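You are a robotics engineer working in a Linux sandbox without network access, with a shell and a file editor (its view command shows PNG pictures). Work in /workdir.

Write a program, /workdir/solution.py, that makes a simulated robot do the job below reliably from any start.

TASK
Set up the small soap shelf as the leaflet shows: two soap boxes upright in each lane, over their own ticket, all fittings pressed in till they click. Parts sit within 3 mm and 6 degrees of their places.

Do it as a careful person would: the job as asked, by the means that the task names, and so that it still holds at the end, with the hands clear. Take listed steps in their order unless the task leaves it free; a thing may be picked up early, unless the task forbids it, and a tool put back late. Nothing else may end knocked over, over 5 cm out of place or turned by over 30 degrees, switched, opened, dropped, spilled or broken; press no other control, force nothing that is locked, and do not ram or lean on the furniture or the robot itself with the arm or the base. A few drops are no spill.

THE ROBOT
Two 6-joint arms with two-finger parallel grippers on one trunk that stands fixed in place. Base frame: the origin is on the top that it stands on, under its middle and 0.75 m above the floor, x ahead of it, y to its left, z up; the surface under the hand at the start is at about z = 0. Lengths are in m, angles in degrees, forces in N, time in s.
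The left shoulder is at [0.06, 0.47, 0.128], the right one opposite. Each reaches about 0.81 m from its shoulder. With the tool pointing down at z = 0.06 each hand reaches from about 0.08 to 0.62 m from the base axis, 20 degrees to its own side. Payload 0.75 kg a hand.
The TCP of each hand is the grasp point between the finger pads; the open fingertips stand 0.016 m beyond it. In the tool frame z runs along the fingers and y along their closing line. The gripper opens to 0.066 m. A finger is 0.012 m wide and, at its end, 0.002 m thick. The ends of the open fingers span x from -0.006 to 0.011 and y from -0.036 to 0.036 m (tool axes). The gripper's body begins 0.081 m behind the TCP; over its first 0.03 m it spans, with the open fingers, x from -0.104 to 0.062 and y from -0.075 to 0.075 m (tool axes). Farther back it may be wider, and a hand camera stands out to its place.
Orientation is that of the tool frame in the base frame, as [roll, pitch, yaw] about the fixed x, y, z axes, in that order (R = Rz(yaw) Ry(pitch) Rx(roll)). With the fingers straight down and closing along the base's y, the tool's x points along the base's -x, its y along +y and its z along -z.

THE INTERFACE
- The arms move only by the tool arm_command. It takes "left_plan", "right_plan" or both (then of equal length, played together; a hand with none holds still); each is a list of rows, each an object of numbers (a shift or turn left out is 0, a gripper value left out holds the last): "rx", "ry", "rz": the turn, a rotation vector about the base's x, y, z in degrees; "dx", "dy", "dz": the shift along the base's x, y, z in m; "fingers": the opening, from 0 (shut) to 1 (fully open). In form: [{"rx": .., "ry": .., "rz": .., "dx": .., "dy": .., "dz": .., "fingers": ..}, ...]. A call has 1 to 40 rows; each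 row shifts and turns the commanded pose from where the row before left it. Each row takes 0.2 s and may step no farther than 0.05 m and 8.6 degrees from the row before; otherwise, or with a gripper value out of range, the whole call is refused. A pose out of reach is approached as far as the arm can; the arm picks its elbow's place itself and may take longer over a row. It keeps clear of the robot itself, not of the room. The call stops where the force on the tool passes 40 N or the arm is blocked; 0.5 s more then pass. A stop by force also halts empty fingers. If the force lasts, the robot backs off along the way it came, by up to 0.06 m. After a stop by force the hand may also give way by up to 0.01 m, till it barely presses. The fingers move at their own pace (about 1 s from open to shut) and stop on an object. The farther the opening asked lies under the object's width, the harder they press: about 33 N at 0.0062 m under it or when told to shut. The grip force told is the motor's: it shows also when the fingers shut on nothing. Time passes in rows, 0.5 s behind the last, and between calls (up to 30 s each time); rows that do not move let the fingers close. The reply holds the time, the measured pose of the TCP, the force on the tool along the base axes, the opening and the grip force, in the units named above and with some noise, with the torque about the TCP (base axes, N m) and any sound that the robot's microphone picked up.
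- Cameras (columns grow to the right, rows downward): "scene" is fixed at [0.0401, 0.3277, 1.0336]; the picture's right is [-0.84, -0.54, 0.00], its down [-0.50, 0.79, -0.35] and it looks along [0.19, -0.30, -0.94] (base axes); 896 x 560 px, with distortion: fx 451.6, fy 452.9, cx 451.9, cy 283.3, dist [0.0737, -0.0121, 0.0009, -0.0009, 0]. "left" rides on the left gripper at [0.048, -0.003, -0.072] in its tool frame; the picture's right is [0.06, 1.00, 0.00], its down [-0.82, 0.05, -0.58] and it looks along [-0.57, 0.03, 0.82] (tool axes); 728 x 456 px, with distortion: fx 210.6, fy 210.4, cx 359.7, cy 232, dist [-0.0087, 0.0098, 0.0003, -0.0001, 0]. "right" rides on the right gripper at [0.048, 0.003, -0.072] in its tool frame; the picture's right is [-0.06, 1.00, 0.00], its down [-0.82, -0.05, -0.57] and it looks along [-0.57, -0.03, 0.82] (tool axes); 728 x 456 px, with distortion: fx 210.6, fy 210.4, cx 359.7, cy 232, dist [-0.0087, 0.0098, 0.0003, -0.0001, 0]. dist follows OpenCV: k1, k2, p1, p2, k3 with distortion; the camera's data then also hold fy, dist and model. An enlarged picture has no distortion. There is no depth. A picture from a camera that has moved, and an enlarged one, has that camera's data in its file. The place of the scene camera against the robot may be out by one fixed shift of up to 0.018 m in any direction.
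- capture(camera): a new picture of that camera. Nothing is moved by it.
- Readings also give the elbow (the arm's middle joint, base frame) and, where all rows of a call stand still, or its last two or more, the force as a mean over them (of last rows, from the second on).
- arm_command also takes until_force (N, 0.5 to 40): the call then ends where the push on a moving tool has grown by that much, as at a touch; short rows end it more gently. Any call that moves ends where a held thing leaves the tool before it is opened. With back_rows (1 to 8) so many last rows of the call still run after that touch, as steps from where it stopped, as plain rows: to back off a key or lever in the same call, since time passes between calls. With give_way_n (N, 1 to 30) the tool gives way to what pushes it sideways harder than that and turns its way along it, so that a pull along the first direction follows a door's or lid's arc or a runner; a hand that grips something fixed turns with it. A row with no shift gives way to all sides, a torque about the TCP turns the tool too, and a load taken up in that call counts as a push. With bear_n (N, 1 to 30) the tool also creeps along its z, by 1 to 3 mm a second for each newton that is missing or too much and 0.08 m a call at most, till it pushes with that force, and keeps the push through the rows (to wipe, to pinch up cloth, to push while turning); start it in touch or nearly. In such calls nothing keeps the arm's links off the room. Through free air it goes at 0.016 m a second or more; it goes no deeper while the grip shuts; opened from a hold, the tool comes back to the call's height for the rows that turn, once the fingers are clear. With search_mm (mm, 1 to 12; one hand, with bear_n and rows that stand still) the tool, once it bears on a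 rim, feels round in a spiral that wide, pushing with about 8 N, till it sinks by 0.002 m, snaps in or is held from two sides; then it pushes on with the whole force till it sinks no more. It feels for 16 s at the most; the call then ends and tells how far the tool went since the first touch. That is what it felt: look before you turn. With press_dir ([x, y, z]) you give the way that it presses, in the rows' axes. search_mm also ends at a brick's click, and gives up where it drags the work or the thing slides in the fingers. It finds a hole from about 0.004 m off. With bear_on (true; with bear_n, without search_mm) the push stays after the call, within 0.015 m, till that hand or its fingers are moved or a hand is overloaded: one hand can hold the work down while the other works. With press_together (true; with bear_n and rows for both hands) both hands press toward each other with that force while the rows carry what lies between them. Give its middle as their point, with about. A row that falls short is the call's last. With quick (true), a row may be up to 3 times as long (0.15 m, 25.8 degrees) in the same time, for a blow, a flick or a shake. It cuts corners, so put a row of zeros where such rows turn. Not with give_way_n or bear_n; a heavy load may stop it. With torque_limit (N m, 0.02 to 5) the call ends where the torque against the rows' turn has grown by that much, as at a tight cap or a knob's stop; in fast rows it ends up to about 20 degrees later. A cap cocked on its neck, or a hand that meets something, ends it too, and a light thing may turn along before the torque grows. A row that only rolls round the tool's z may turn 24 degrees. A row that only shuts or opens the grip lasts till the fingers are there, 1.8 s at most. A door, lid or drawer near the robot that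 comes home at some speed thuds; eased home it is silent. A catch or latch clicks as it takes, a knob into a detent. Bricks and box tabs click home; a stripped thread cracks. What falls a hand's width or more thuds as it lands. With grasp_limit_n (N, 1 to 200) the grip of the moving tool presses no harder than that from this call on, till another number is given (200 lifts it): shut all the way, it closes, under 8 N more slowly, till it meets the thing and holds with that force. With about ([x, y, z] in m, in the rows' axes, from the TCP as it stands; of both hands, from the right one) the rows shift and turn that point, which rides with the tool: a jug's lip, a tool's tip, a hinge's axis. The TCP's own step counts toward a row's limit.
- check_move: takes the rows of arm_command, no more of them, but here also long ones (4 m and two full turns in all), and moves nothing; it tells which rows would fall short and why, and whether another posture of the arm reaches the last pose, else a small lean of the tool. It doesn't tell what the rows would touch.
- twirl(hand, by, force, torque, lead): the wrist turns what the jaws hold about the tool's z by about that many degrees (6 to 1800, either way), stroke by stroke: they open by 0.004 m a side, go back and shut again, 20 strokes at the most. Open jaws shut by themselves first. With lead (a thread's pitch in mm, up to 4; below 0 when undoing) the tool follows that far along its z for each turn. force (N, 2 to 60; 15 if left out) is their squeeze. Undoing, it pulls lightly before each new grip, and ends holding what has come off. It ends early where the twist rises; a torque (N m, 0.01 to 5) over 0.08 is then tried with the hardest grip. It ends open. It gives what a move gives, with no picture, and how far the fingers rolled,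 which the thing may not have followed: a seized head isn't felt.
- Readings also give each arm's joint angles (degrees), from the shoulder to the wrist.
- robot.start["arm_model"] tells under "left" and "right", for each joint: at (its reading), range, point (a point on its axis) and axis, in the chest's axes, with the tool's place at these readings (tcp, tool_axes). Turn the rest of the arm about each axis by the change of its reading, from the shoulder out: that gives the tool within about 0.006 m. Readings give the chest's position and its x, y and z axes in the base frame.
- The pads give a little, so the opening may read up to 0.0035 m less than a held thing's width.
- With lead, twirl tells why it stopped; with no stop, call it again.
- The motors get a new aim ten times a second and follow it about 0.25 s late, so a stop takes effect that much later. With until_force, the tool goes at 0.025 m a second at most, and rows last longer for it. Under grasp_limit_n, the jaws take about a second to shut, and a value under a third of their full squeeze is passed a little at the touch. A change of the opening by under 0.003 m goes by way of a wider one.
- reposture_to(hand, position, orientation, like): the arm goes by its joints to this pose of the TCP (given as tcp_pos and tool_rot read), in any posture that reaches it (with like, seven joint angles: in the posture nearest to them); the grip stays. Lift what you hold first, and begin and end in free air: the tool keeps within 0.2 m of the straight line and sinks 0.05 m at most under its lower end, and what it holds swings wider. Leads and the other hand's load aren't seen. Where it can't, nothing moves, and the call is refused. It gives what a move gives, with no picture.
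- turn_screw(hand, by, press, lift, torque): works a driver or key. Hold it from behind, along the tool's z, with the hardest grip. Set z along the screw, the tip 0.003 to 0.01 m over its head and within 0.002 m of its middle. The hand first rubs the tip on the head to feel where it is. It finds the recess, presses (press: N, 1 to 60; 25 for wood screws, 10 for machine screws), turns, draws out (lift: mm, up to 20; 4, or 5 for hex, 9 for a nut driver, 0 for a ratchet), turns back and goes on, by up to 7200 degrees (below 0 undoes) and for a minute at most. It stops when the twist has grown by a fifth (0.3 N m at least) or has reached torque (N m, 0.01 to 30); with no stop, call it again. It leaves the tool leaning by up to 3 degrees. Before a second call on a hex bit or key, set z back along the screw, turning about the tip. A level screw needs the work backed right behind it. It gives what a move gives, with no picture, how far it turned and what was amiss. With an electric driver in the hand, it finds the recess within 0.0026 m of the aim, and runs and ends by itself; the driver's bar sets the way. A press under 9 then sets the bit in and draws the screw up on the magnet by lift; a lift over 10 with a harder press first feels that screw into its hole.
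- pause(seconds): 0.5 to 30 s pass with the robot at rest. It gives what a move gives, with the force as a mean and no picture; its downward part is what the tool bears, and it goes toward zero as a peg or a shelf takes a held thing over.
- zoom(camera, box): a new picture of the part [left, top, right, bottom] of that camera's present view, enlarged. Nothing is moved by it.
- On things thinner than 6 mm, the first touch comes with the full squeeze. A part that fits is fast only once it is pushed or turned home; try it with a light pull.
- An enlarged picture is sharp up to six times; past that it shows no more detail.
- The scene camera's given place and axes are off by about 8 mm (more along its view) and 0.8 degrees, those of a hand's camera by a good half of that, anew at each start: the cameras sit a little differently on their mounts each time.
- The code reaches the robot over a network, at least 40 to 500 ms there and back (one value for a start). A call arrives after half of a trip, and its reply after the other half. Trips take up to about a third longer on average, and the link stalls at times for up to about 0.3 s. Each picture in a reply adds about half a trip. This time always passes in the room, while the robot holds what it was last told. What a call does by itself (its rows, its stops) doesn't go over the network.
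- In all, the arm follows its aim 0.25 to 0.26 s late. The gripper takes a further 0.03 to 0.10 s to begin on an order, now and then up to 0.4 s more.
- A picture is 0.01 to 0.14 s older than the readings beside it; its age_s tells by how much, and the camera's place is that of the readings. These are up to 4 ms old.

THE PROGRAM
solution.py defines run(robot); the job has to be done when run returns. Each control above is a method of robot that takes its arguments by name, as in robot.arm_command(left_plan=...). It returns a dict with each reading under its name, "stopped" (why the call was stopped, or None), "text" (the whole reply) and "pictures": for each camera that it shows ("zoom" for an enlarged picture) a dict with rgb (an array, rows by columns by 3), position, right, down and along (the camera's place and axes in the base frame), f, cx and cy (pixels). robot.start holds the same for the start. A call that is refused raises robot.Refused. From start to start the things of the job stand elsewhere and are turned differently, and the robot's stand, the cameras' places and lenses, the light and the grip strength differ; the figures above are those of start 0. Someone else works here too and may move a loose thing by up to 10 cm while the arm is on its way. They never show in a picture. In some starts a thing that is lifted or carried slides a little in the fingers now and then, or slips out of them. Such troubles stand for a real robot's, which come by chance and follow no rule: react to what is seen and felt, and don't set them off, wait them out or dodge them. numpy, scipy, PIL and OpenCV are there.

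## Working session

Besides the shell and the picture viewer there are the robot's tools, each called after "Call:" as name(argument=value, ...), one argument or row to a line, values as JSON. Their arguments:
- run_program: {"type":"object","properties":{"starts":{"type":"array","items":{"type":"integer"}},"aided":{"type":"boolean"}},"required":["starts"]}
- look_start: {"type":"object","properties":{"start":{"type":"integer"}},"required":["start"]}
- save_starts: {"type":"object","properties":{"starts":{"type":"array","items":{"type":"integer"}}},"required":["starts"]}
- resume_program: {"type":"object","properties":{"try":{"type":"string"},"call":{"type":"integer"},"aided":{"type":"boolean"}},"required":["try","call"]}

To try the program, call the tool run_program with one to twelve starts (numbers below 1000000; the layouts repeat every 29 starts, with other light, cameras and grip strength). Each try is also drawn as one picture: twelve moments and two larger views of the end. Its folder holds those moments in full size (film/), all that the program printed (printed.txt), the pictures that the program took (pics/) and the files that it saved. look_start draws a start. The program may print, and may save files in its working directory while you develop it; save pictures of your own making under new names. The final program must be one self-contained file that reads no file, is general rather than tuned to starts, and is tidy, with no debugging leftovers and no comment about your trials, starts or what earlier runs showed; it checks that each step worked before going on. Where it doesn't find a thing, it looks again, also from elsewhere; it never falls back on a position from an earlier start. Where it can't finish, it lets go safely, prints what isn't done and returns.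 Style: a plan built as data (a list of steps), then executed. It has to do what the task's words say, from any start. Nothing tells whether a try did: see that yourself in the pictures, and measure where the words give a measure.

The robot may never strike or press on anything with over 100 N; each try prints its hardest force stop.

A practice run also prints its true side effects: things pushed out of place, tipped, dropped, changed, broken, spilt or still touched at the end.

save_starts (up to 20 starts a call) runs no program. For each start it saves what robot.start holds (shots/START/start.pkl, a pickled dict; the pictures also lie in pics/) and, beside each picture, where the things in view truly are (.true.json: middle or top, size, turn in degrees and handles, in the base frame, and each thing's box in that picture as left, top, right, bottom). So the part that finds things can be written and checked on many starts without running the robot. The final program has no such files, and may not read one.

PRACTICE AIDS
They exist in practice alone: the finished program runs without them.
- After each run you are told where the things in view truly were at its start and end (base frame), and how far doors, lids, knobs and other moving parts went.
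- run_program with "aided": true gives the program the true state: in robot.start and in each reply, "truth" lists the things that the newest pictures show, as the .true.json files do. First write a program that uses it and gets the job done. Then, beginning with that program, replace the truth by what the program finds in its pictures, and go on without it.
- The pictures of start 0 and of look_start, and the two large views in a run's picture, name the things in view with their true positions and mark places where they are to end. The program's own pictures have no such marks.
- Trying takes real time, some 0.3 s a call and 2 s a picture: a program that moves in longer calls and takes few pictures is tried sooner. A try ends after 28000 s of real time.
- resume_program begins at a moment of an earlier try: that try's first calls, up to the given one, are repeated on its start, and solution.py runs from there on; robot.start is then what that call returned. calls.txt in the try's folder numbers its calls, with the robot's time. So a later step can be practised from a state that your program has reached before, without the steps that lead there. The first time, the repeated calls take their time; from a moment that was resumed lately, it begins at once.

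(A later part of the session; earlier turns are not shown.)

```bash
cd /workdir; wc -l src/*; cat src/0_head.txt src/a_geometry.py src/b_parts.py
```

```text
    7 src/0_head.txt
  224 src/a_geometry.py
  175 src/b_parts.py
  267 src/c_vision.py
  217 src/d_arm.py
   72 src/e_base.py
  124 src/f_find.py
  123 src/g_world.py
  334 src/h_plan.py
  390 src/i_job.py
 1933 total
"""Sets up the small soap shelf as the leaflet shows.

PLAN lists the steps. The hand cameras find the base, which also calibrates the arms, and then the
parts. Each part is taken by whichever hand suits it, by way of a stop on the table where need be,
and is measured again in the fingers above its place. A fitting counts once it has clicked, a box
once it is seen to stand in its lane. After any trouble the hand gets clear, looks and tries again.
"""
import copy
import functools
import itertools
import math
import re
from dataclasses import dataclass

import cv2
import numpy as np
from scipy.optimize import least_squares
from scipy.spatial import ConvexHull, cKDTree
from scipy.spatial.transform import Rotation

MM = 1e-3
DEG = np.pi / 180


# ---------------------------------------------------------------- poses (4 x 4 matrices)

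def pose(position=(0, 0, 0), rotation=None):
    out = np.eye(4)
    out[:3, 3] = position
    if rotation is not None:
        out[:3, :3] = rotation
    return out


def rot_x(a):
    return np.array([[1, 0, 0], [0, np.cos(a), -np.sin(a)], [0, np.sin(a), np.cos(a)]])


def rot_y(a):
    return np.array([[np.cos(a), 0, np.sin(a)], [0, 1, 0], [-np.sin(a), 0, np.cos(a)]])


def rot_z(a):
    return np.array([[np.cos(a), -np.sin(a), 0], [np.sin(a), np.cos(a), 0], [0, 0, 1]])


def flat(x, y, yaw=0.0, z=0.0):
    return pose((x, y, z), rot_z(yaw))


def inverse(p):
    return pose(-p[:3, :3].T @ p[:3, 3], p[:3, :3].T)


def apply(p, points):
    return np.asarray(points) @ p[:3, :3].T + p[:3, 3]


def from_twist(t):
    """The pose that shifts by t[:3] and turns by the rotation vector t[3:]."""
    return pose(t[:3], cv2.Rodrigues(np.array(t[3:], float))[0])


def to_twist(p):
    return np.concatenate([p[:3, 3], rotation_vector(p[:3, :3])])


def rotation_vector(r):
    axis = np.array([r[2, 1] - r[1, 2], r[0, 2] - r[2, 0], r[1, 0] - r[0, 1]]) / 2
    sine, cosine = math.sqrt(axis @ axis), (r[0, 0] + r[1, 1] + r[2, 2] - 1) / 2
    if cosine < -0.9:
        return Rotation.from_matrix(r).as_rotvec()
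    return axis * math.atan2(sine, cosine) / max(sine, 1e-15)


def turn_between(a, b):
    """The rotation vector, in the common frame, that turns pose a into pose b."""
    return rotation_vector(b[:3, :3] @ a[:3, :3].T)


def between(a, b, share):
    return a @ from_twist(to_twist(inverse(a) @ b) * share)


def yaw_of(p):
    return np.arctan2(p[1, 0], p[0, 0])


def wrap(a):
    return (a + np.pi) % (2 * np.pi) - np.pi


def unit(v):
    return v / np.maximum(np.linalg.norm(v, axis=-1, keepdims=True), 1e-12)


def shifted(p, shift):
    return pose(p[:3, 3] + shift, p[:3, :3])


def raised(p, height):
    return shifted(p, (0, 0, height))


def apart(a, b):
    """Distance and angle between two poses."""
    t = to_twist(inverse(a) @ b)
    return np.linalg.norm(t[:3]), np.linalg.norm(t[3:])


# ---------------------------------------------------------------- solids

class Solid:
    """The convex hull of some corners (mm), with edges rounded by a radius (mm)."""

    def __init__(self, corners, rounding=0.0):
        self.corners = np.array(corners, float) * MM
        self.rounding = rounding * MM
        hull = ConvexHull(self.corners)
        _, first, face = np.unique(np.round(hull.equations * [1, 1, 1, 100], 4) + 0.0, axis=0,
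                                   return_index=True, return_inverse=True)
        face = face.ravel()
        self.normals, self.offsets = hull.equations[first, :3], hull.equations[first, 3]
        self.edges = []
        for i, others in enumerate(hull.neighbors):
            for k, j in enumerate(others):
                if j > i and face[i] != face[j]:
                    a, b = self.corners[np.delete(hull.simplices[i], k)]
                    self.edges.append((a, b, self.normals[face[i]], self.normals[face[j]]))

    def distance(self, points):
        """A lower bound of each point's distance from the solid; negative inside."""
        return (points @ self.normals.T + self.offsets).max(-1)

    def entry(self, origin, rays, grow=0.0):
        """How far along each ray (in lengths of it) the solid begins; inf for a miss."""
        rate = rays @ self.normals.T
        rate = np.where(np.abs(rate) < 1e-12, 1e-12, rate)
        at = -(self.normals @ origin + self.offsets - grow) / rate
        enter = np.where(rate < 0, at, -np.inf).max(1)
        leave = np.where(rate > 0, at, np.inf).min(1)
        return np.where((enter < leave) & (leave > 0), enter, np.inf)


def block(xs, ys, zs, rounding=0.0):
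    return Solid(list(itertools.product(xs, ys, zs)), rounding)


def prism(profile, span, axis, rounding=0.0):
    """A profile in the two other axes, drawn along one axis."""
    return Solid([np.insert(np.array(p, float), axis, s) for p in profile for s in span], rounding)


def arc(centre, radius, begin, end, count):
    a = np.linspace(begin, end, count) * DEG
    return [tuple(p) for p in np.c_[np.cos(a), np.sin(a)] * radius + centre]


def both(half):
    return -half, half


class Shape:
    """A rigid thing made of solids."""

    def __init__(self, solids, spacing=1.5 * MM):
        self.solids = solids
        self.corners = np.vstack([s.corners for s in solids])
        self.middle = (self.corners.min(0) + self.corners.max(0)) / 2
        self.half = self.corners.max(0) - self.middle
        self.radius = np.linalg.norm(self.corners - self.middle, axis=1).max()
        samples = []
        for solid in solids:
            for a, b, na, nb in solid.edges:
                count = int(np.linalg.norm(b - a) / spacing + 0.5)
                for k in range(count):
                    samples.append(np.r_[a + (b - a) * (k + 0.5) / count, unit(b - a), na, nb,
                                         solid.rounding])
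        self.samples = np.array(samples)
        self.points = np.vstack([self.corners, self.samples[:, :3]])

    def distance(self, points):
        return np.min([s.distance(points) for s in self.solids], axis=0)

    def nearest(self, points, far):
        """The distance of the nearest of some points, up to far."""
        near = points[(np.abs(points - self.middle) < self.half + far).all(1)]
        return min(self.distance(near).min(), far) if len(near) else far

    def entry(self, origin, rays, grow=0.0):
        return np.min([s.entry(origin, rays, grow) for s in self.solids], axis=0)

    def rests(self):
        """The poses in which it can lie on the table, the upright one first."""
        low, high = self.corners.min(0), self.corners.max(0)
        cells = np.stack(np.meshgrid(*(np.arange(a + MM / 2, b, MM) for a, b in zip(low, high))), -1)
        cells = cells.reshape(-1, 3)
        centre = cells[self.distance(cells) < 0].mean(0)
        hull, found = Solid(self.corners / MM), []
        for down, offset in sorted(zip(hull.normals, hull.offsets), key=lambda face: face[0][2]):
            height = -offset - down @ centre
            across = unit(np.cross(down, np.eye(3)[np.abs(down).argmin()]))
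            axes = np.array([across, np.cross(across, down), -down])
            foot = centre + down * height + np.array(arc((0, 0), 0.2 * height, 0, 315, 8)) @ axes[:2]
            if hull.distance(foot).max() < 0.05 * MM:
                found.append(pose(-axes @ (centre + down * height), axes) if found else np.eye(4))
        return found

    def outline(self, eye):
        """Points on the silhouette seen from eye, and the outward direction at each."""
        sight = eye - self.samples[:, :3]
        rim = (self.samples[:, 6:9] * sight).sum(1) * (self.samples[:, 9:12] * sight).sum(1) < 0
        point, along, na, nb, rounding = np.split(self.samples[rim], (3, 6, 9, 12), axis=1)
        out = unit(np.cross(along, sight[rim]))
        out *= np.sign((out * (na + nb)).sum(1))[:, None]
        point = point + rounding * (out - (na + nb) / (1 + (na * nb).sum(1))[:, None])
        shown = self.entry(eye, point - eye) > 1 - 2.5 * MM / np.linalg.norm(point - eye, axis=1)
        keep = shown & np.isinf(self.entry(eye, point + out * 0.9 * MM - eye))
        return point[keep], out[keep]


def gap(first, second, far=0.03):
    """About how far apart two placed shapes are, up to far; negative where they overlap."""
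    least = far
    for (shape, placed), (other, where) in ((first, second), (second, first)):
        relative = inverse(where) @ placed
        if np.linalg.norm(apply(relative, shape.middle) - other.middle) > shape.radius + other.radius + far:
            break
        least = min(least, other.nearest(apply(relative, shape.points), far))
    return least
# ---------------------------------------------------------------- the kit (mm)
# Each part has its origin under its middle and its front toward -y; so has the base.

@dataclass(frozen=True)
class Grip:
    axis: int               # of the part, along which the fingers close
    tips: tuple             # where the middle between the fingertips goes
    width: float            # of the part there
    opening: float          # of the fingers on the way in
    cost: float = 0.0

    def fits(self, opening):
        """Whether shut fingers that read this opening hold the part."""
        return self.width - min(4, 0.8 * self.width) < opening < self.width + 1.5


@dataclass(frozen=True, eq=False)
class Kind:
    name: str
    colour: str
    count: int
    shape: Shape
    grips: list
    two_faced: bool         # whether it is the same after half a turn

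    def traces(self, eye):
        return [(*self.shape.outline(eye), self.colour)]

    @property
    def height(self):
        return self.shape.corners[:, 2].max() / MM

    def rests(self):
        """The ways in which it can lie that look different."""
        found = []
        for rest in self.shape.rests:
            up = rest[2, :3]
            twins = [up * (-1, -1, 1)] * self.two_faced + [-up] * (len(self.shape.corners) == 8)
            if not any(np.allclose(twin, other[2, :3], atol=0.01) for twin in twins for other in found):
                found.append(rest)
        return found


@dataclass(eq=False)
class Thing:
    kind: Kind
    pose: np.ndarray
    fitted: bool = False    # whether it is in its place on the shelf

    @property
    def body(self):
        return self.kind.shape, self.pose

    @property
    def middle(self):
        return apply(self.pose, self.kind.shape.middle)

    @property
    def upright(self):
        return self.pose[2, 2] > 0.99


ROUND = 0.6
LANES = {"lavender": -84, "olive": 0, "orange": 84}
DIVIDER = Kind(
    "divider", "white", 4,
    Shape([block(both(7), both(58), (0, 7), ROUND),
           prism([(-58, 6), (58, 6)] + arc((48, 36), 10, 0, 90, 4) + arc((-48, 36), 10, 90, 180, 4),
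                 both(1.5), 0, ROUND)]),
    [Grip(0, (0, y, 18), 3, 22, abs(y) / 30) for y in (0, -15, 15, -30, 30)], True)
FENCE = Kind(
    "front fence", "blue", 3,
    Shape([block(both(26), both(7), (0, 7), ROUND), block(both(34), both(1.5), (7, 27), ROUND)]),
    [Grip(1, (x, 0, 11), 3, 22, abs(x) / 15) for x in (0, -12, 12)], True)
STOP = Kind(
    "back stop", "red", 3,
    Shape([block(both(22), both(14), (0, 7), ROUND), block(both(22), (-14, -11), (6, 56), ROUND),
           prism([(-12, 6), (14, 6), (14, 40), (-12, 53)], both(2), 0, ROUND)]),
    [Grip(0, (0, 6, 29), 4, 20), Grip(0, (0, 9, 37), 4, 20, 0.5), Grip(1, (0, 0, 26), 28, 46, 1.5),
     Grip(1, (-14, -12.5, 40), 3, 22, 1.5), Grip(1, (14, -12.5, 40), 3, 22, 1.5)], False)
FLAG = Kind(
    "flag", "yellow", 1,
    Shape([block(both(10), both(10), (0, 18), ROUND), block(both(3.9), both(3), (17, 64), ROUND),
           prism(arc((0, 83), 22, 0, 340, 18), both(1.5), 1)]),
    [Grip(1, (0, 0, 36), 6, 24)], True)
BOXES = {colour: Kind(
    colour + " box", colour, 2, Shape([block(both(37.8), both(14.8), (0, 51.9), ROUND)]),
    [Grip(1, (x, 0, 38), 30, 46, abs(x) / 12) for x in (0, -12, 12)], True) for colour in LANES}
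TICKETS = {colour: Kind(
    colour + " ticket", colour, 1,
    Shape([prism([(-8, 0), (8, 0), (8, 31), (3, 31), (-8, 9)], both(27), 0, ROUND)]),
    [Grip(0, (0, 1, 12), 54, 66), *(Grip(1, (x, 0, 5), 16, 32, 2) for x in (0, -15, 15))], False) for colour in LANES}
KINDS = [*BOXES.values(), DIVIDER, FLAG, STOP, FENCE, *TICKETS.values()]

FLOOR, SEAT, DECK, CHAMFER = 13, 14, 21, 2.5
PLATE = Shape([block(both(152), both(82), (FLOOR, DECK))], spacing=4 * MM)
BASE = Shape([block(both(156), both(86), (0, FLOOR)), *PLATE.solids], spacing=4 * MM)


# ---------------------------------------------------------------- the plan, as the leaflet shows it

@dataclass(frozen=True, eq=False)
class Step:
    kind: Kind
    place: tuple            # of the part in the base's frame
    slot: tuple             # width and length of the slot that it clicks into, if any
    way: list               # poses that lead it there, in the frame of that place
    release: float = None   # how wide the fingers open, if not as wide as they came

    @property
    def seat(self):
        return pose(np.array(self.place) * MM)

    def __str__(self):
        return f"the {self.kind.name} at {self.place[0]}, {self.place[1]} mm on the base"


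def way(*stops):
    return [pose(np.array((0, back, up)) * MM) for back, up in stops]


# There is no room for a finger between two boxes: the rear one goes in leaning back on its heel.
ON_HEEL = pose((0, 15 * MM, 0), rot_x(-12 * DEG)) @ pose((0, -15 * MM, 0))
FROM_ABOVE = way((0, 52), (0, 20), (0, 11), (0, 0))
FROM_BEHIND = way((9, 66), (8, 22), (1, 10.5), (0, 0))
INTO_LANE = way((3, 60), (2, 44), (1.5, 28), (0.5, 10), (0, 0))
LEANING = [ON_HEEL @ stop for stop in way((0, 62), (0, 46), (0, 28), (0, 10), (0, 0))]

PLAN = [
    *(Step(DIVIDER, (u, 14, SEAT), (15, 117), FROM_ABOVE) for u in (-126, -42, 42, 126)),
    *(Step(FENCE, (u, -36, SEAT), (53, 15), FROM_ABOVE) for u in LANES.values()),
    *(Step(BOXES[colour], (u, -18, DECK), None, INTO_LANE, 38) for colour, u in LANES.items()),
    *(Step(BOXES[colour], (u, 13.5, DECK), None, LEANING, 34) for colour, u in LANES.items()),
    *(Step(STOP, (u, 44.4, SEAT), (45, 29), FROM_BEHIND, 14) for u in LANES.values()),
    *(Step(TICKETS[colour], (u, -64.7, SEAT), (55, 16.2), FROM_ABOVE) for colour, u in LANES.items()),
    Step(FLAG, (134, -65, SEAT), (21, 21), FROM_ABOVE, 16),
]
SLOTS = [step.place[:2] + step.slot for step in PLAN if step.slot]


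# ---------------------------------------------------------------- how the base looks

def slot_outline(slot, eye):
    """The border of what an eye sees of a slot's light floor."""
    middle, half, eye = np.array(slot[:2]), np.array(slot[2:]) / 2, eye / MM
    sides = {}
    for axis, sign in itertools.product((0, 1), (-1, 1)):
        edges = [(middle[axis] + sign * (half[axis] + more), z)
                 for more, z in ((0, FLOOR), (0, DECK - CHAMFER), (CHAMFER, DECK))]
        shade = [eye[axis] + (at - eye[axis]) * (eye[2] - FLOOR) / (eye[2] - z) for at, z in edges]
        inner = int(np.argmin(np.array(shade) * sign))
        sides[axis, sign] = (*edges[inner], shade[inner])
    spans = [(sides[axis, -1][2], sides[axis, 1][2]) for axis in (0, 1)]
    if min(high - low for low, high in spans) < 4:
        return np.zeros((0, 3)), np.zeros((0, 3))
    points, outs = [], []
    for (axis, sign), (at, z, _) in sides.items():
        low, high = spans[1 - axis]
        run = np.linspace(low + 2, high - 2, int((high - low) / 3.5) + 1)
        point = np.full((len(run), 3), float(z))
        point[:, axis] = at
        point[:, 1 - axis] = eye[1 - axis] + (run - eye[1 - axis]) * (eye[2] - z) / (eye[2] - FLOOR)
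        out = unit(np.cross(np.eye(3)[1 - axis], eye - point))
        points.append(point * MM)
        outs.append(out * np.sign(out[:, axis:axis + 1] * sign))
    return np.vstack(points), np.vstack(outs)


def base_traces(slots):
    """The outlines of the base's dark plate and of these empty slots."""
    def traces(eye):
        point, out = PLATE.outline(eye)
        return [(point, -out, "bright")] + [(*slot_outline(slot, eye), "bright") for slot in slots]
    return traces
```

```bash
cd /workdir; cat src/c_vision.py src/d_arm.py
```

```text
# ---------------------------------------------------------------- pictures

TABLE = (-0.15, -0.09)
HUES = {"blue": (137, 28, 0.08), "lavender": (65, 28, 0.15), "red": (-2, 20, 0.2),
        "orange": (-51, 14, 0.2), "yellow": (-78, 5, 0.28), "olive": (-100, 10, 0.18)}


class View:
    """A picture without distortion, with the pose of the camera that took it."""

    def __init__(self, picture, balance=(1, 1, 1)):
        rgb = np.ascontiguousarray(picture["rgb"])
        self.focal = np.array([picture["f"], picture.get("fy", picture["f"])], float)
        self.centre = np.array([picture["cx"], picture["cy"]], float) - 0.5
        if "dist" in picture:
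            lens = np.c_[np.diag(np.r_[self.focal, 1])[:, :2], np.r_[self.centre, 1]]
            rgb = cv2.undistort(rgb, lens, np.array(picture["dist"], float))
        self.rgb = cv2.GaussianBlur(rgb.astype(np.float32), (0, 0), 0.6) * np.float32(balance)
        self.size = np.array(rgb.shape[1::-1])
        axes = np.array([picture[k] for k in ("right", "down", "along")], float).T
        self.pose = pose(picture["position"], Rotation.from_matrix(axes).as_matrix())
        self.blind = self.empty = rgb.max(2) == 0
        self.maps, self.masks = {}, {}

    def pixels(self, points):
        """Where points given in the camera's frame show."""
        return points[..., :2] / np.maximum(points[..., 2:], 0.005) * self.focal + self.centre

    def project(self, points):
        return self.pixels(apply(inverse(self.pose), points))

    def rays(self, pixels):
        xy = (np.asarray(pixels, float) - self.centre) / self.focal
        return np.concatenate([xy, np.ones(xy.shape[:-1] + (1,))], -1) @ self.pose[:3, :3].T

    def ground(self, pixels, height=0.0):
        """The points at some height that show at these pixels."""
        rays = self.rays(pixels)
        return self.pose[:3, 3] + rays * (height - self.pose[2, 3]) / np.minimum(rays[..., 2:], -0.02)

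    def sees(self, pixels):
        inside = ((pixels > 2) & (pixels < self.size - 3)).all(-1)
        return inside & ~pick_pixels(self.blind, pixels)

    def paint(self, bodies, corner=(0, 0), size=None, scale=1.0):
        """The silhouette of some placed shapes, as a mask of the picture or of a window in it."""
        mask = np.zeros((self.size if size is None else size)[::-1], np.uint8)
        for shape, placed in bodies:
            to_camera = inverse(self.pose) @ placed
            for solid in shape.solids:
                corners = ahead(apply(to_camera, solid.corners))
                if len(corners):
                    spots = (self.pixels(corners) + 0.5 - corner) * scale - 0.5
                    cv2.fillConvexPoly(mask, cv2.convexHull(np.int32(spots * 16)), 1, shift=4)
        return mask

    def map(self, colour):
        if colour not in self.maps:
            self.maps[colour] = likeness(self.rgb, colour)
        return self.maps[colour]

    def mask(self, colour):
        if colour not in self.masks:
            self.masks[colour] = coloured(self.rgb, colour)
        return self.masks[colour] & ~self.blind


def ahead(corners, near=0.01):
    """The corners of a convex solid, cut off just in front of the camera."""
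    front, back = corners[corners[:, 2] > near], corners[corners[:, 2] <= near]
    if not len(back):
        return front
    share = (front[:, None, 2:] - near) / (front[:, None, 2:] - back[:, 2:])
    return np.vstack([front, (front[:, None] + (back - front[:, None]) * share).reshape(-1, 3)])


def pick_pixels(image, pixels):
    at = np.clip(np.rint(pixels), 0, np.array(image.shape[1::-1]) - 1).astype(int)
    return image[at[..., 1], at[..., 0]]


def sample(image, pixels):
    return cv2.remap(image, pixels.astype(np.float32), None, cv2.INTER_LINEAR,
                     borderMode=cv2.BORDER_REPLICATE)


def chroma(rgb):
    """Red and blue against green, which shade leaves alone."""
    level = np.log(rgb + np.float32(4))
    return level[..., 0] - level[..., 1], level[..., 2] - level[..., 1]


def white_balance(rgb):
    """Gains that give the table, which fills much of the picture, its own colour."""
    red, blue = chroma(rgb.astype(np.float32))
    table = (rgb[..., 1] > 50) & (abs(red + 0.22) < 0.16) & (abs(blue + 0.12) < 0.16)
    if table.mean() < 0.03:
        return np.ones(3)
    return np.exp([TABLE[0] - np.median(red[table]), 0, TABLE[1] - np.median(blue[table])])


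def likeness(rgb, colour):
    """A map that is higher on things of this colour than on what lies round them."""
    level = np.log(rgb.sum(2) + 15)
    if colour == "bright":
        return level * 1.2
    red, blue = chroma(rgb)
    if colour == "white":
        return level * 1.2 + np.clip(red + 0.5 * blue, -0.3, 0) * 4
    hue, half, least = HUES[colour]
    turned = (red + 0.07 + 1j * (blue + 0.05)) * np.complex64(np.exp(-1j * hue * DEG))
    strong = np.clip(turned.real / least - 1, 0, 1)
    aside = np.abs(turned.imag) - turned.real * np.float32(np.tan(half * DEG))
    return strong * np.clip(1 - aside / 0.05, 0, 1) * np.clip((rgb.max(2) - 18) / 15, 0, 1)


def coloured(rgb, colour):
    """The pixels that have this colour."""
    if colour in HUES:
        return likeness(rgb, colour) > 0.4
    red, blue = chroma(rgb)
    if colour == "table":
        return (red < -0.075) & (red > -0.33) & (abs(blue - 0.6 * red) < 0.075)
    return (abs(red) < 0.07) & (abs(blue + 0.07) < 0.075) & (rgb[..., 1] > 75)


def grown(mask, pixels):
    return cv2.dilate(np.uint8(mask), np.ones((2 * pixels + 1,) * 2, np.uint8)) > 0


# ---------------------------------------------------------------- fitting shapes to edges

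@dataclass
class Fit:
    pose: np.ndarray          # of the thing, in the frame of the view's pose
    support: float            # share of its visible outline that was found
    count: int                # outline points found
    weight: np.ndarray        # information about a twist in the thing's own frame


def outline_in(view, traces, placed, hiders):
    """The visible outline: points and outward directions in the thing's frame, and their colours.

    Other things hide it where they stand in front, or behind it in its own colour."""
    eye = apply(inverse(placed), view.pose[:3, 3])
    found = [(point, out, np.full(len(point), colour)) for point, out, colour in traces(eye)]
    point, out, colour = (np.concatenate(column) for column in zip(*found))
    world = apply(placed, point)
    keep = view.sees(view.project(world))
    for other in hiders:
        back = inverse(other.pose)
        origin = apply(back, view.pose[:3, 3])
        rays = apply(back, world[keep]) - origin
        begins = other.kind.shape.entry(origin, rays, 0.7 * MM)
        keep[keep] = np.where(colour[keep] == other.kind.colour, np.isinf(begins),
                              begins > 1 - 1.5 * MM / np.linalg.norm(rays, axis=1))
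    return point[keep], out[keep], colour[keep]


def image_normals(view, to_camera, point, out):
    """Pixels of outline points, the edge's unit normal there and pixels per metre along it."""
    at = apply(to_camera, point)
    plane = unit(np.cross(at, np.cross(out @ to_camera[:3, :3].T, at)))
    normal = unit(plane[:, :2] / view.focal)
    return view.pixels(at), normal, view.focal[0] / np.maximum(at[:, 2], 0.01)


def find_edges(view, pixels, normal, colours, reach):
    """How far along each normal the colour falls off, and whether it clearly does."""
    steps = np.arange(-reach - 2.5, reach + 2.6, 0.5)
    line = pixels[:, None] + normal[:, None] * steps[:, None]
    side = normal[:, None, ::-1] * [1, -1]
    fall = np.zeros((len(pixels), len(steps) - 4))
    for colour in set(colours):
        rows = colours == colour
        values = sum(sample(view.map(colour), line[rows] + k * side[rows]) for k in (-1, 0, 1)) / 3
        fall[rows] = values[:, :-4] - values[:, 4:]
    rgb = sum(sample(view.rgb, line + k * side) for k in (-1, 0, 1))
    contrast = np.linalg.norm(rgb[:, :-4] - rgb[:, 4:], axis=2)
    steps = steps[2:-2]
    peak = (fall >= np.roll(fall, 1, 1)) & (fall >= np.roll(fall, -1, 1)) & (np.abs(steps) <= reach)
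    merit = peak * np.minimum(fall, 0.5) * (1 - 0.6 * (steps / (reach + 1.5)) ** 2)
    merit *= view.sees(line[:, 2:-2])
    best = merit.argmax(1)
    rows = np.arange(len(best))
    clear = merit[rows, best] > 0.07
    near = np.abs(np.arange(len(steps)) - best[:, None]) <= 2
    best = np.clip((contrast * near * (fall > 0)).argmax(1), 1, len(steps) - 2)
    left, mid, right = (contrast[rows, best + k] for k in (-1, 0, 1))
    nudge = np.clip(0.5 * (left - right) / np.minimum(left - 2 * mid + right, -1e-6), -0.5, 0.5)
    return steps[best] + 0.5 * nudge, clear


def pixel_rates(view, to_camera, point, normal):
    """How far each point moves along its normal (pixels) for a twist in the thing's frame."""
    at = apply(to_camera, point)
    scaled = normal * view.focal / at[:, 2:]
    rate = np.c_[scaled, -(scaled * at[:, :2]).sum(1) / at[:, 2]] @ to_camera[:3, :3]
    return np.c_[rate, np.cross(point, rate)]


def spread(shift, turn, frame=None, about=(0, 0, 0)):
    """Information for these deviations along and about the axes of frame, turning about a point."""
    sigma = np.r_[np.broadcast_to(shift, 3), np.broadcast_to(turn, 3)]
    axes = np.eye(3) if frame is None else frame
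    change = np.kron(np.eye(2), axes)
    change[:3, 3:] = axes @ np.cross(np.eye(3), about).T
    return change.T @ np.diag(sigma ** -2.0) @ change


def fit_edges(view, traces, start, prior, hiders=(), reaches=(3, 2, 1.2, 0.8)):
    """Refine a pose so that the outline meets the picture's edges; reaches are in mm.

    Blur and shade make a thing look a little larger or smaller all round, which is fitted too."""
    placed, swell = start, 0.0
    prior = np.pad(prior, (0, 1)) + np.diag([0] * 6 + [0.5 ** -2])
    for reach in reaches:
        point, out, colours = outline_in(view, traces, placed, hiders)
        if len(point) < 12:
            return Fit(start, 0.0, 0, np.zeros((6, 6)))
        pixels, normal, scale = image_normals(view, inverse(view.pose) @ placed, point, out)
        reach = float(np.ceil(np.clip(reach * MM * np.median(scale), 2, 40)))
        offset, clear = find_edges(view, pixels + normal * swell, normal, colours, reach)
        edge = pixels + normal * (offset[:, None] + swell)
        for width in np.array([1.5, 1.0, 0.7, 0.6]) * reach + 0.3:
            to_camera = inverse(view.pose) @ placed
            error = ((edge - view.pixels(apply(to_camera, point))) * normal).sum(1) - swell
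            trust = clear * np.maximum(1 - (error / width) ** 2, 0) ** 2 / (1.0 + 0.5 * reach) ** 2
            rates = np.c_[pixel_rates(view, to_camera, point, normal), np.ones(len(point))]
            weight = (rates.T * trust) @ rates
            pull = (rates.T * trust) @ error + prior @ np.r_[to_twist(inverse(placed) @ start), -swell]
            change = np.linalg.solve(weight + prior, pull)
            placed, swell = placed @ from_twist(change[:6]), swell + change[6]
    met = clear & (np.abs(error) < np.maximum(1.0, 0.4 * MM * scale))
    return Fit(placed, met.mean(), int(met.sum()), weight[:6, :6])


def slide_to_edges(views, traces, start, hiders=(), reach=20 * MM, turn=6 * DEG, step=1.5 * MM):
    """The level shift and turn of a pose that best lays its outline on the pictures' edges."""
    probes = []
    for view in views:
        point, out, colours = outline_in(view, traces, start, hiders)
        every = len(point) * len(views) // 300 + 1
        for colour in set(colours[::every]):
            own = np.flatnonzero(colours[::every] == colour) * every
            _, normal, scale = image_normals(view, inverse(view.pose) @ start, point[own], out[own])
            probes.append((view, view.map(colour), apply(start, point[own]),
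                           normal * np.maximum(1.5, 0.7 * step * scale)[:, None]))
    if not probes:
        return start
    points = np.vstack([probe[2] for probe in probes])
    pivot = points.mean(0)
    arm = np.linalg.norm(points - pivot, axis=1).max()
    steps = np.arange(-round(reach / step), round(reach / step) + 1) * step
    grid = np.array([(x, y, 0) for x in steps for y in steps if np.hypot(x, y) <= reach * 1.01])
    best = (-np.inf, start)
    for angle in np.linspace(-turn, turn, 2 * int(np.ceil(turn * arm / step / 1.5)) + 1):
        turned = pose(pivot, rot_z(angle)) @ pose(-pivot)
        score, shifts = np.zeros(len(grid)), grid @ rot_z(yaw_of(start) + angle).T
        for view, levels, world, across in probes:
            at = view.project(apply(turned, world)[None] + shifts[:, None])
            fall = sample(levels, at - across) - sample(levels, at + across)
            score += (np.clip(fall, -0.6, 0.6) * view.sees(at)).sum(1)
        k = score.argmax()
        if score[k] > best[0]:
            best = (score[k], pose(shifts[k]) @ turned @ start)
    return best[1]
# ---------------------------------------------------------------- an arm

class Trouble(Exception):
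    """Something did not go as it should; the step is tried again."""


SHOULDER = np.array([0.06, 0.47, 0.128])
UPPER_ARM, FOREARM, HAND = np.array([0.05955, 0, 0.3]), 0.3, 0.1997
TOOL_AXES = rot_y(np.pi / 2)
LOWEST = np.array([-25, -45, 26, -100, 15, -168]) * DEG
HIGHEST = np.array([140, 66, 165, 100, 120, 168]) * DEG
STIFFNESS = np.array([43, 265, 227, 10, 37, 10])                  # N m per radian
FULL_OPENING, FINGERTIP = 66, 16                                  # mm
TIPS = np.array([3.75, 0, FINGERTIP]) * MM                        # their middle, in the tool's frame
PARKED = np.array([12, -8, 84, 0, 104, 0]) * DEG
BODY = [block(both(26), both(76), (-116, -81)), block((26, 64), both(12), (-98, -70)),
        block((-104, -26), both(32), (-150, -81)), block(both(38), both(38), (-235, -116))]


def finger(opening, side, grow=0.0):
    sections = ((FINGERTIP + grow, -1.5, 9, 0, 2), (-34, -18.5, 20, 4, 23), (-56, -27, 24, 6, 29),
                (-81, -22, 18, 8, 29))
    return Solid([(x, side * (opening / 2 + y), z) for z, back, front, inner, outer in sections
                  for x in (back - grow, front + grow) for y in (inner - grow, outer + grow)])


@functools.lru_cache(None)
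def fingers(opening, grow=0.0):
    return Shape([finger(opening, side, grow) for side in (-1, 1)], spacing=4 * MM)


@functools.lru_cache(None)
def gripper(opening):
    return Shape(fingers(opening).solids + BODY, spacing=5 * MM)


def pointing_down(yaw, tilt=0.0, lean=0.0):
    """Tool axes with the camera facing yaw, and the fingers tilted that way and leant aside."""
    return rot_z(yaw) @ rot_y(-tilt) @ rot_x(lean) @ np.diag([-1.0, 1, -1])


def dead_band(q):
    """The motor aims at which weight and friction leave an arm at rest: their middle and half range."""
    lever = UPPER_ARM[2] * math.sin(q[1] + 0.2) + FOREARM * math.sin(q[1] + q[2])
    return (q - np.array([0, 3.8 * lever, 0, 0, 0, 0]) * DEG,
            np.array([0.15, 0.23 + 1.8 * lever, 0.42, 0.1, 0.18, 0.13]) * DEG)


class Arm:
    """Joint angles here are true ones: the readings plus the offsets that calibration finds."""

    def __init__(self, robot, side):
        self.robot, self.side = robot, side
        self.sign = 1 if side == "right" else -1
        self.shoulder = SHOULDER * [1, -self.sign, 1]
        self.given_mount = pose(rotation=rot_z(0.06 * self.sign)) @ pose(
            (0.0476, 0, -0.0723), rot_z(np.pi / 2) @ rot_x(-35.1 * DEG))
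        self.mount, self.offsets = self.given_mount, np.zeros(6)
        self.gains = np.ones(3)
        self.clicks = []            # what it has heard: "snap" as a fitting takes, "pop" as one lets go
        self.note(robot.start)
        self.aim = dead_band(self.read)[0]

    # kinematics

    def elbow(self, q):
        """The elbow's axis, and the corner where the upper arm bends towards it."""
        turn = rot_z(self.sign * q[0]) @ rot_y(q[1])
        return self.shoulder + turn @ UPPER_ARM, self.shoulder + turn[:, 2] * UPPER_ARM[2]

    def forward(self, q):
        turn = rot_z(self.sign * q[0]) @ rot_y(q[1])
        elbow = self.shoulder + turn @ UPPER_ARM
        turn = turn @ rot_y(q[2] - np.pi / 2)
        wrist = elbow + turn[:, 0] * FOREARM
        turn = turn @ rot_x(self.sign * q[3]) @ rot_y(q[4]) @ rot_x(self.sign * q[5])
        return pose(wrist + turn[:, 0] * HAND, turn @ TOOL_AXES)

    def backward(self, tool):
        axes = tool[:3, :3] @ TOOL_AXES.T
        x, y, z = tool[:3, 3] - axes[:, 0] * HAND - self.shoulder
        upper, bend = math.hypot(*UPPER_ARM[::2]), math.atan2(*UPPER_ARM[::2])
        far = min(max(math.sqrt(x * x + y * y + z * z), 0.02), upper + FOREARM - 1e-9)
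        shoulder = (math.atan2(math.hypot(x, y), z) - bend
                    - math.acos((upper ** 2 + far ** 2 - FOREARM ** 2) / (2 * upper * far)))
        elbow = bend + math.acos((far ** 2 - upper ** 2 - FOREARM ** 2) / (2 * upper * FOREARM))
        waist = math.atan2(y, x)
        m = (rot_z(waist) @ rot_y(shoulder + elbow - np.pi / 2)).T @ axes
        return np.array([self.sign * waist, shoulder, elbow, self.sign * math.atan2(m[1, 0], -m[2, 0]),
                         math.acos(min(m[0, 0], 1)), self.sign * math.atan2(m[0, 1], m[0, 2])])

    def spare(self, q):
        """How far a posture is from the nearest joint limit; below zero beyond it."""
        read = q - self.offsets
        return min((read - LOWEST).min(), (HIGHEST - read).min())

    def posture(self, tool):
        q = self.backward(tool)
        if self.spare(q) < -5 * DEG:
            raise Trouble(f"out of the {self.side} arm's reach")
        return q

    def jacobian(self, q):
        here = self.forward(q)
        moved = [self.forward(q + step) for step in np.eye(6) * 1e-5]
        return np.array([np.r_[m[:3, 3] - here[:3, 3], turn_between(here, m)] for m in moved]).T / 1e-5

    def sparing(self, q, shoulder):
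        """A posture with the shoulder left at an angle, if a slight tilt of the fingers makes up for it."""
        axis = rot_z(self.sign * q[0])[:, 1]
        rates = np.linalg.solve(self.jacobian(q), np.r_[np.cross(self.forward(q)[:3, 2] * 0.02, axis), axis])
        return q + rates * (shoulder - q[1]) / rates[1] if abs(shoulder - q[1]) < abs(rates[1]) * DEG else q

    # readings

    def note(self, reply):
        self.reply = reply
        turn = Rotation.from_euler("xyz", reply[self.side + "_tool_rot"], degrees=True)
        self.read = self.backward(pose(reply[self.side + "_tcp_pos"], turn.as_matrix()))
        self.force = np.array(reply[self.side + "_force"])
        self.opening = reply[self.side + "_gripper_width"] / MM
        self.clicks += re.findall("snap|pop", reply.get("text", "").partition("heard:")[2])

    @property
    def clicked(self):
        return self.clicks[-1:] == ["snap"]

    @property
    def joints(self):
        return self.read + self.offsets

    @property
    def tool(self):
        return self.forward(self.joints)

    def look(self):
        view = View(self.robot.capture(camera=self.side)["pictures"][self.side], self.gains)
        view.read = self.read = self.backward(view.pose @ inverse(self.given_mount))
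        view.arm, view.opening = self, self.opening
        self.locate(view)
        return view

    def locate(self, view):
        """Give a picture its true pose, and blind it where the fingers are."""
        view.tool = self.forward(view.read + self.offsets)
        view.pose = view.tool @ self.mount
        grow = 5.0 if self.mount is self.given_mount else 1.5
        view.blind = view.empty | (view.paint([(fingers(round(view.opening), grow), view.tool)]) > 0)

    # moves

    def rows(self, aims, pace):
        rows, last = [], self.forward(self.aim)
        for begin, end in zip([self.aim] + aims, aims):
            for count in itertools.count(max(1, int(np.abs(end - begin).max() / (12 * DEG)))):
                poses = [last] + [self.forward(begin + (end - begin) * (k + 1) / count)
                                  for k in range(count)]
                steps = np.array([np.r_[b[:3, 3] - a[:3, 3], turn_between(a, b) / DEG]
                                  for a, b in zip(poses, poses[1:])])
                if (np.linalg.norm(steps[:, :3], axis=1).max() <= pace
                        and np.linalg.norm(steps[:, 3:], axis=1).max() <= 8.4):
                    break
            rows += [dict(zip(("dx", "dy", "dz", "rx", "ry", "rz"), map(float, s))) for s in steps]
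            last = poses[-1]
        return rows

    def command(self, rows):
        for first in range(0, len(rows), 40):
            self.note(self.robot.arm_command(**{self.side + "_plan": rows[first:first + 40]}))
            if self.reply["stopped"]:
                self.aim = self.read
                raise Trouble(self.reply["stopped"].partition(";")[0])

    def go(self, path, opening=None, pace=0.04, touching=False):
        """Move through some postures, aiming each joint as far beyond them as its friction needs."""
        at, aims = self.read, []
        middle, half = dead_band(at)
        slack = np.clip((self.aim - middle) / half, -1, 1)
        for q in path:
            shoulder = at[1] + self.offsets[1]
            if (q[1] - shoulder) * slack[1] < 0:
                q = self.sparing(q, shoulder)
            step = q - self.offsets - at
            moves = np.abs(step) > 0.08 * DEG
            at, slack = at + step * moves, np.where(moves, np.sign(step), slack)
            middle, half = dead_band(at)
            aims.append(middle + half * slack)
        rows = self.rows(aims, pace) + [{"dz": 0.0}] * (3 if pace > 0.03 else 1)
        if opening is not None:
            rows[0]["fingers"] = opening / FULL_OPENING
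        self.command(rows)
        self.aim = aims[-1] if touching else aims[-1] + 0.6 * (self.read - at)

    def push(self, force):
        """Aim deeper against something, so that the force on it grows straight down."""
        aim = self.aim - self.jacobian(self.joints)[2] * force / STIFFNESS
        self.command(self.rows([aim], 0.004))
        self.aim = aim

    def relax(self, force=0.0):
        """Stop pushing, but for a little force straight down, without moving."""
        middle, half = dead_band(self.read)
        aim = np.clip(self.aim, middle - half, middle + half) - self.jacobian(self.joints)[2] * force / STIFFNESS
        self.command(self.rows([aim], 0.01))
        self.aim = aim

    def line(self, *goals, start=None):
        """The postures along straight lines through some tool poses."""
        path, last = [], self.tool if start is None else start
        for goal in goals:
            count = int(apart(last, goal)[0] / 0.02) + 1
            path += [self.posture(between(last, goal, (k + 1) / count)) for k in range(count)]
            last = goal
        return path

    def set_fingers(self, opening):
        self.command([{"fingers": opening / FULL_OPENING}])
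```

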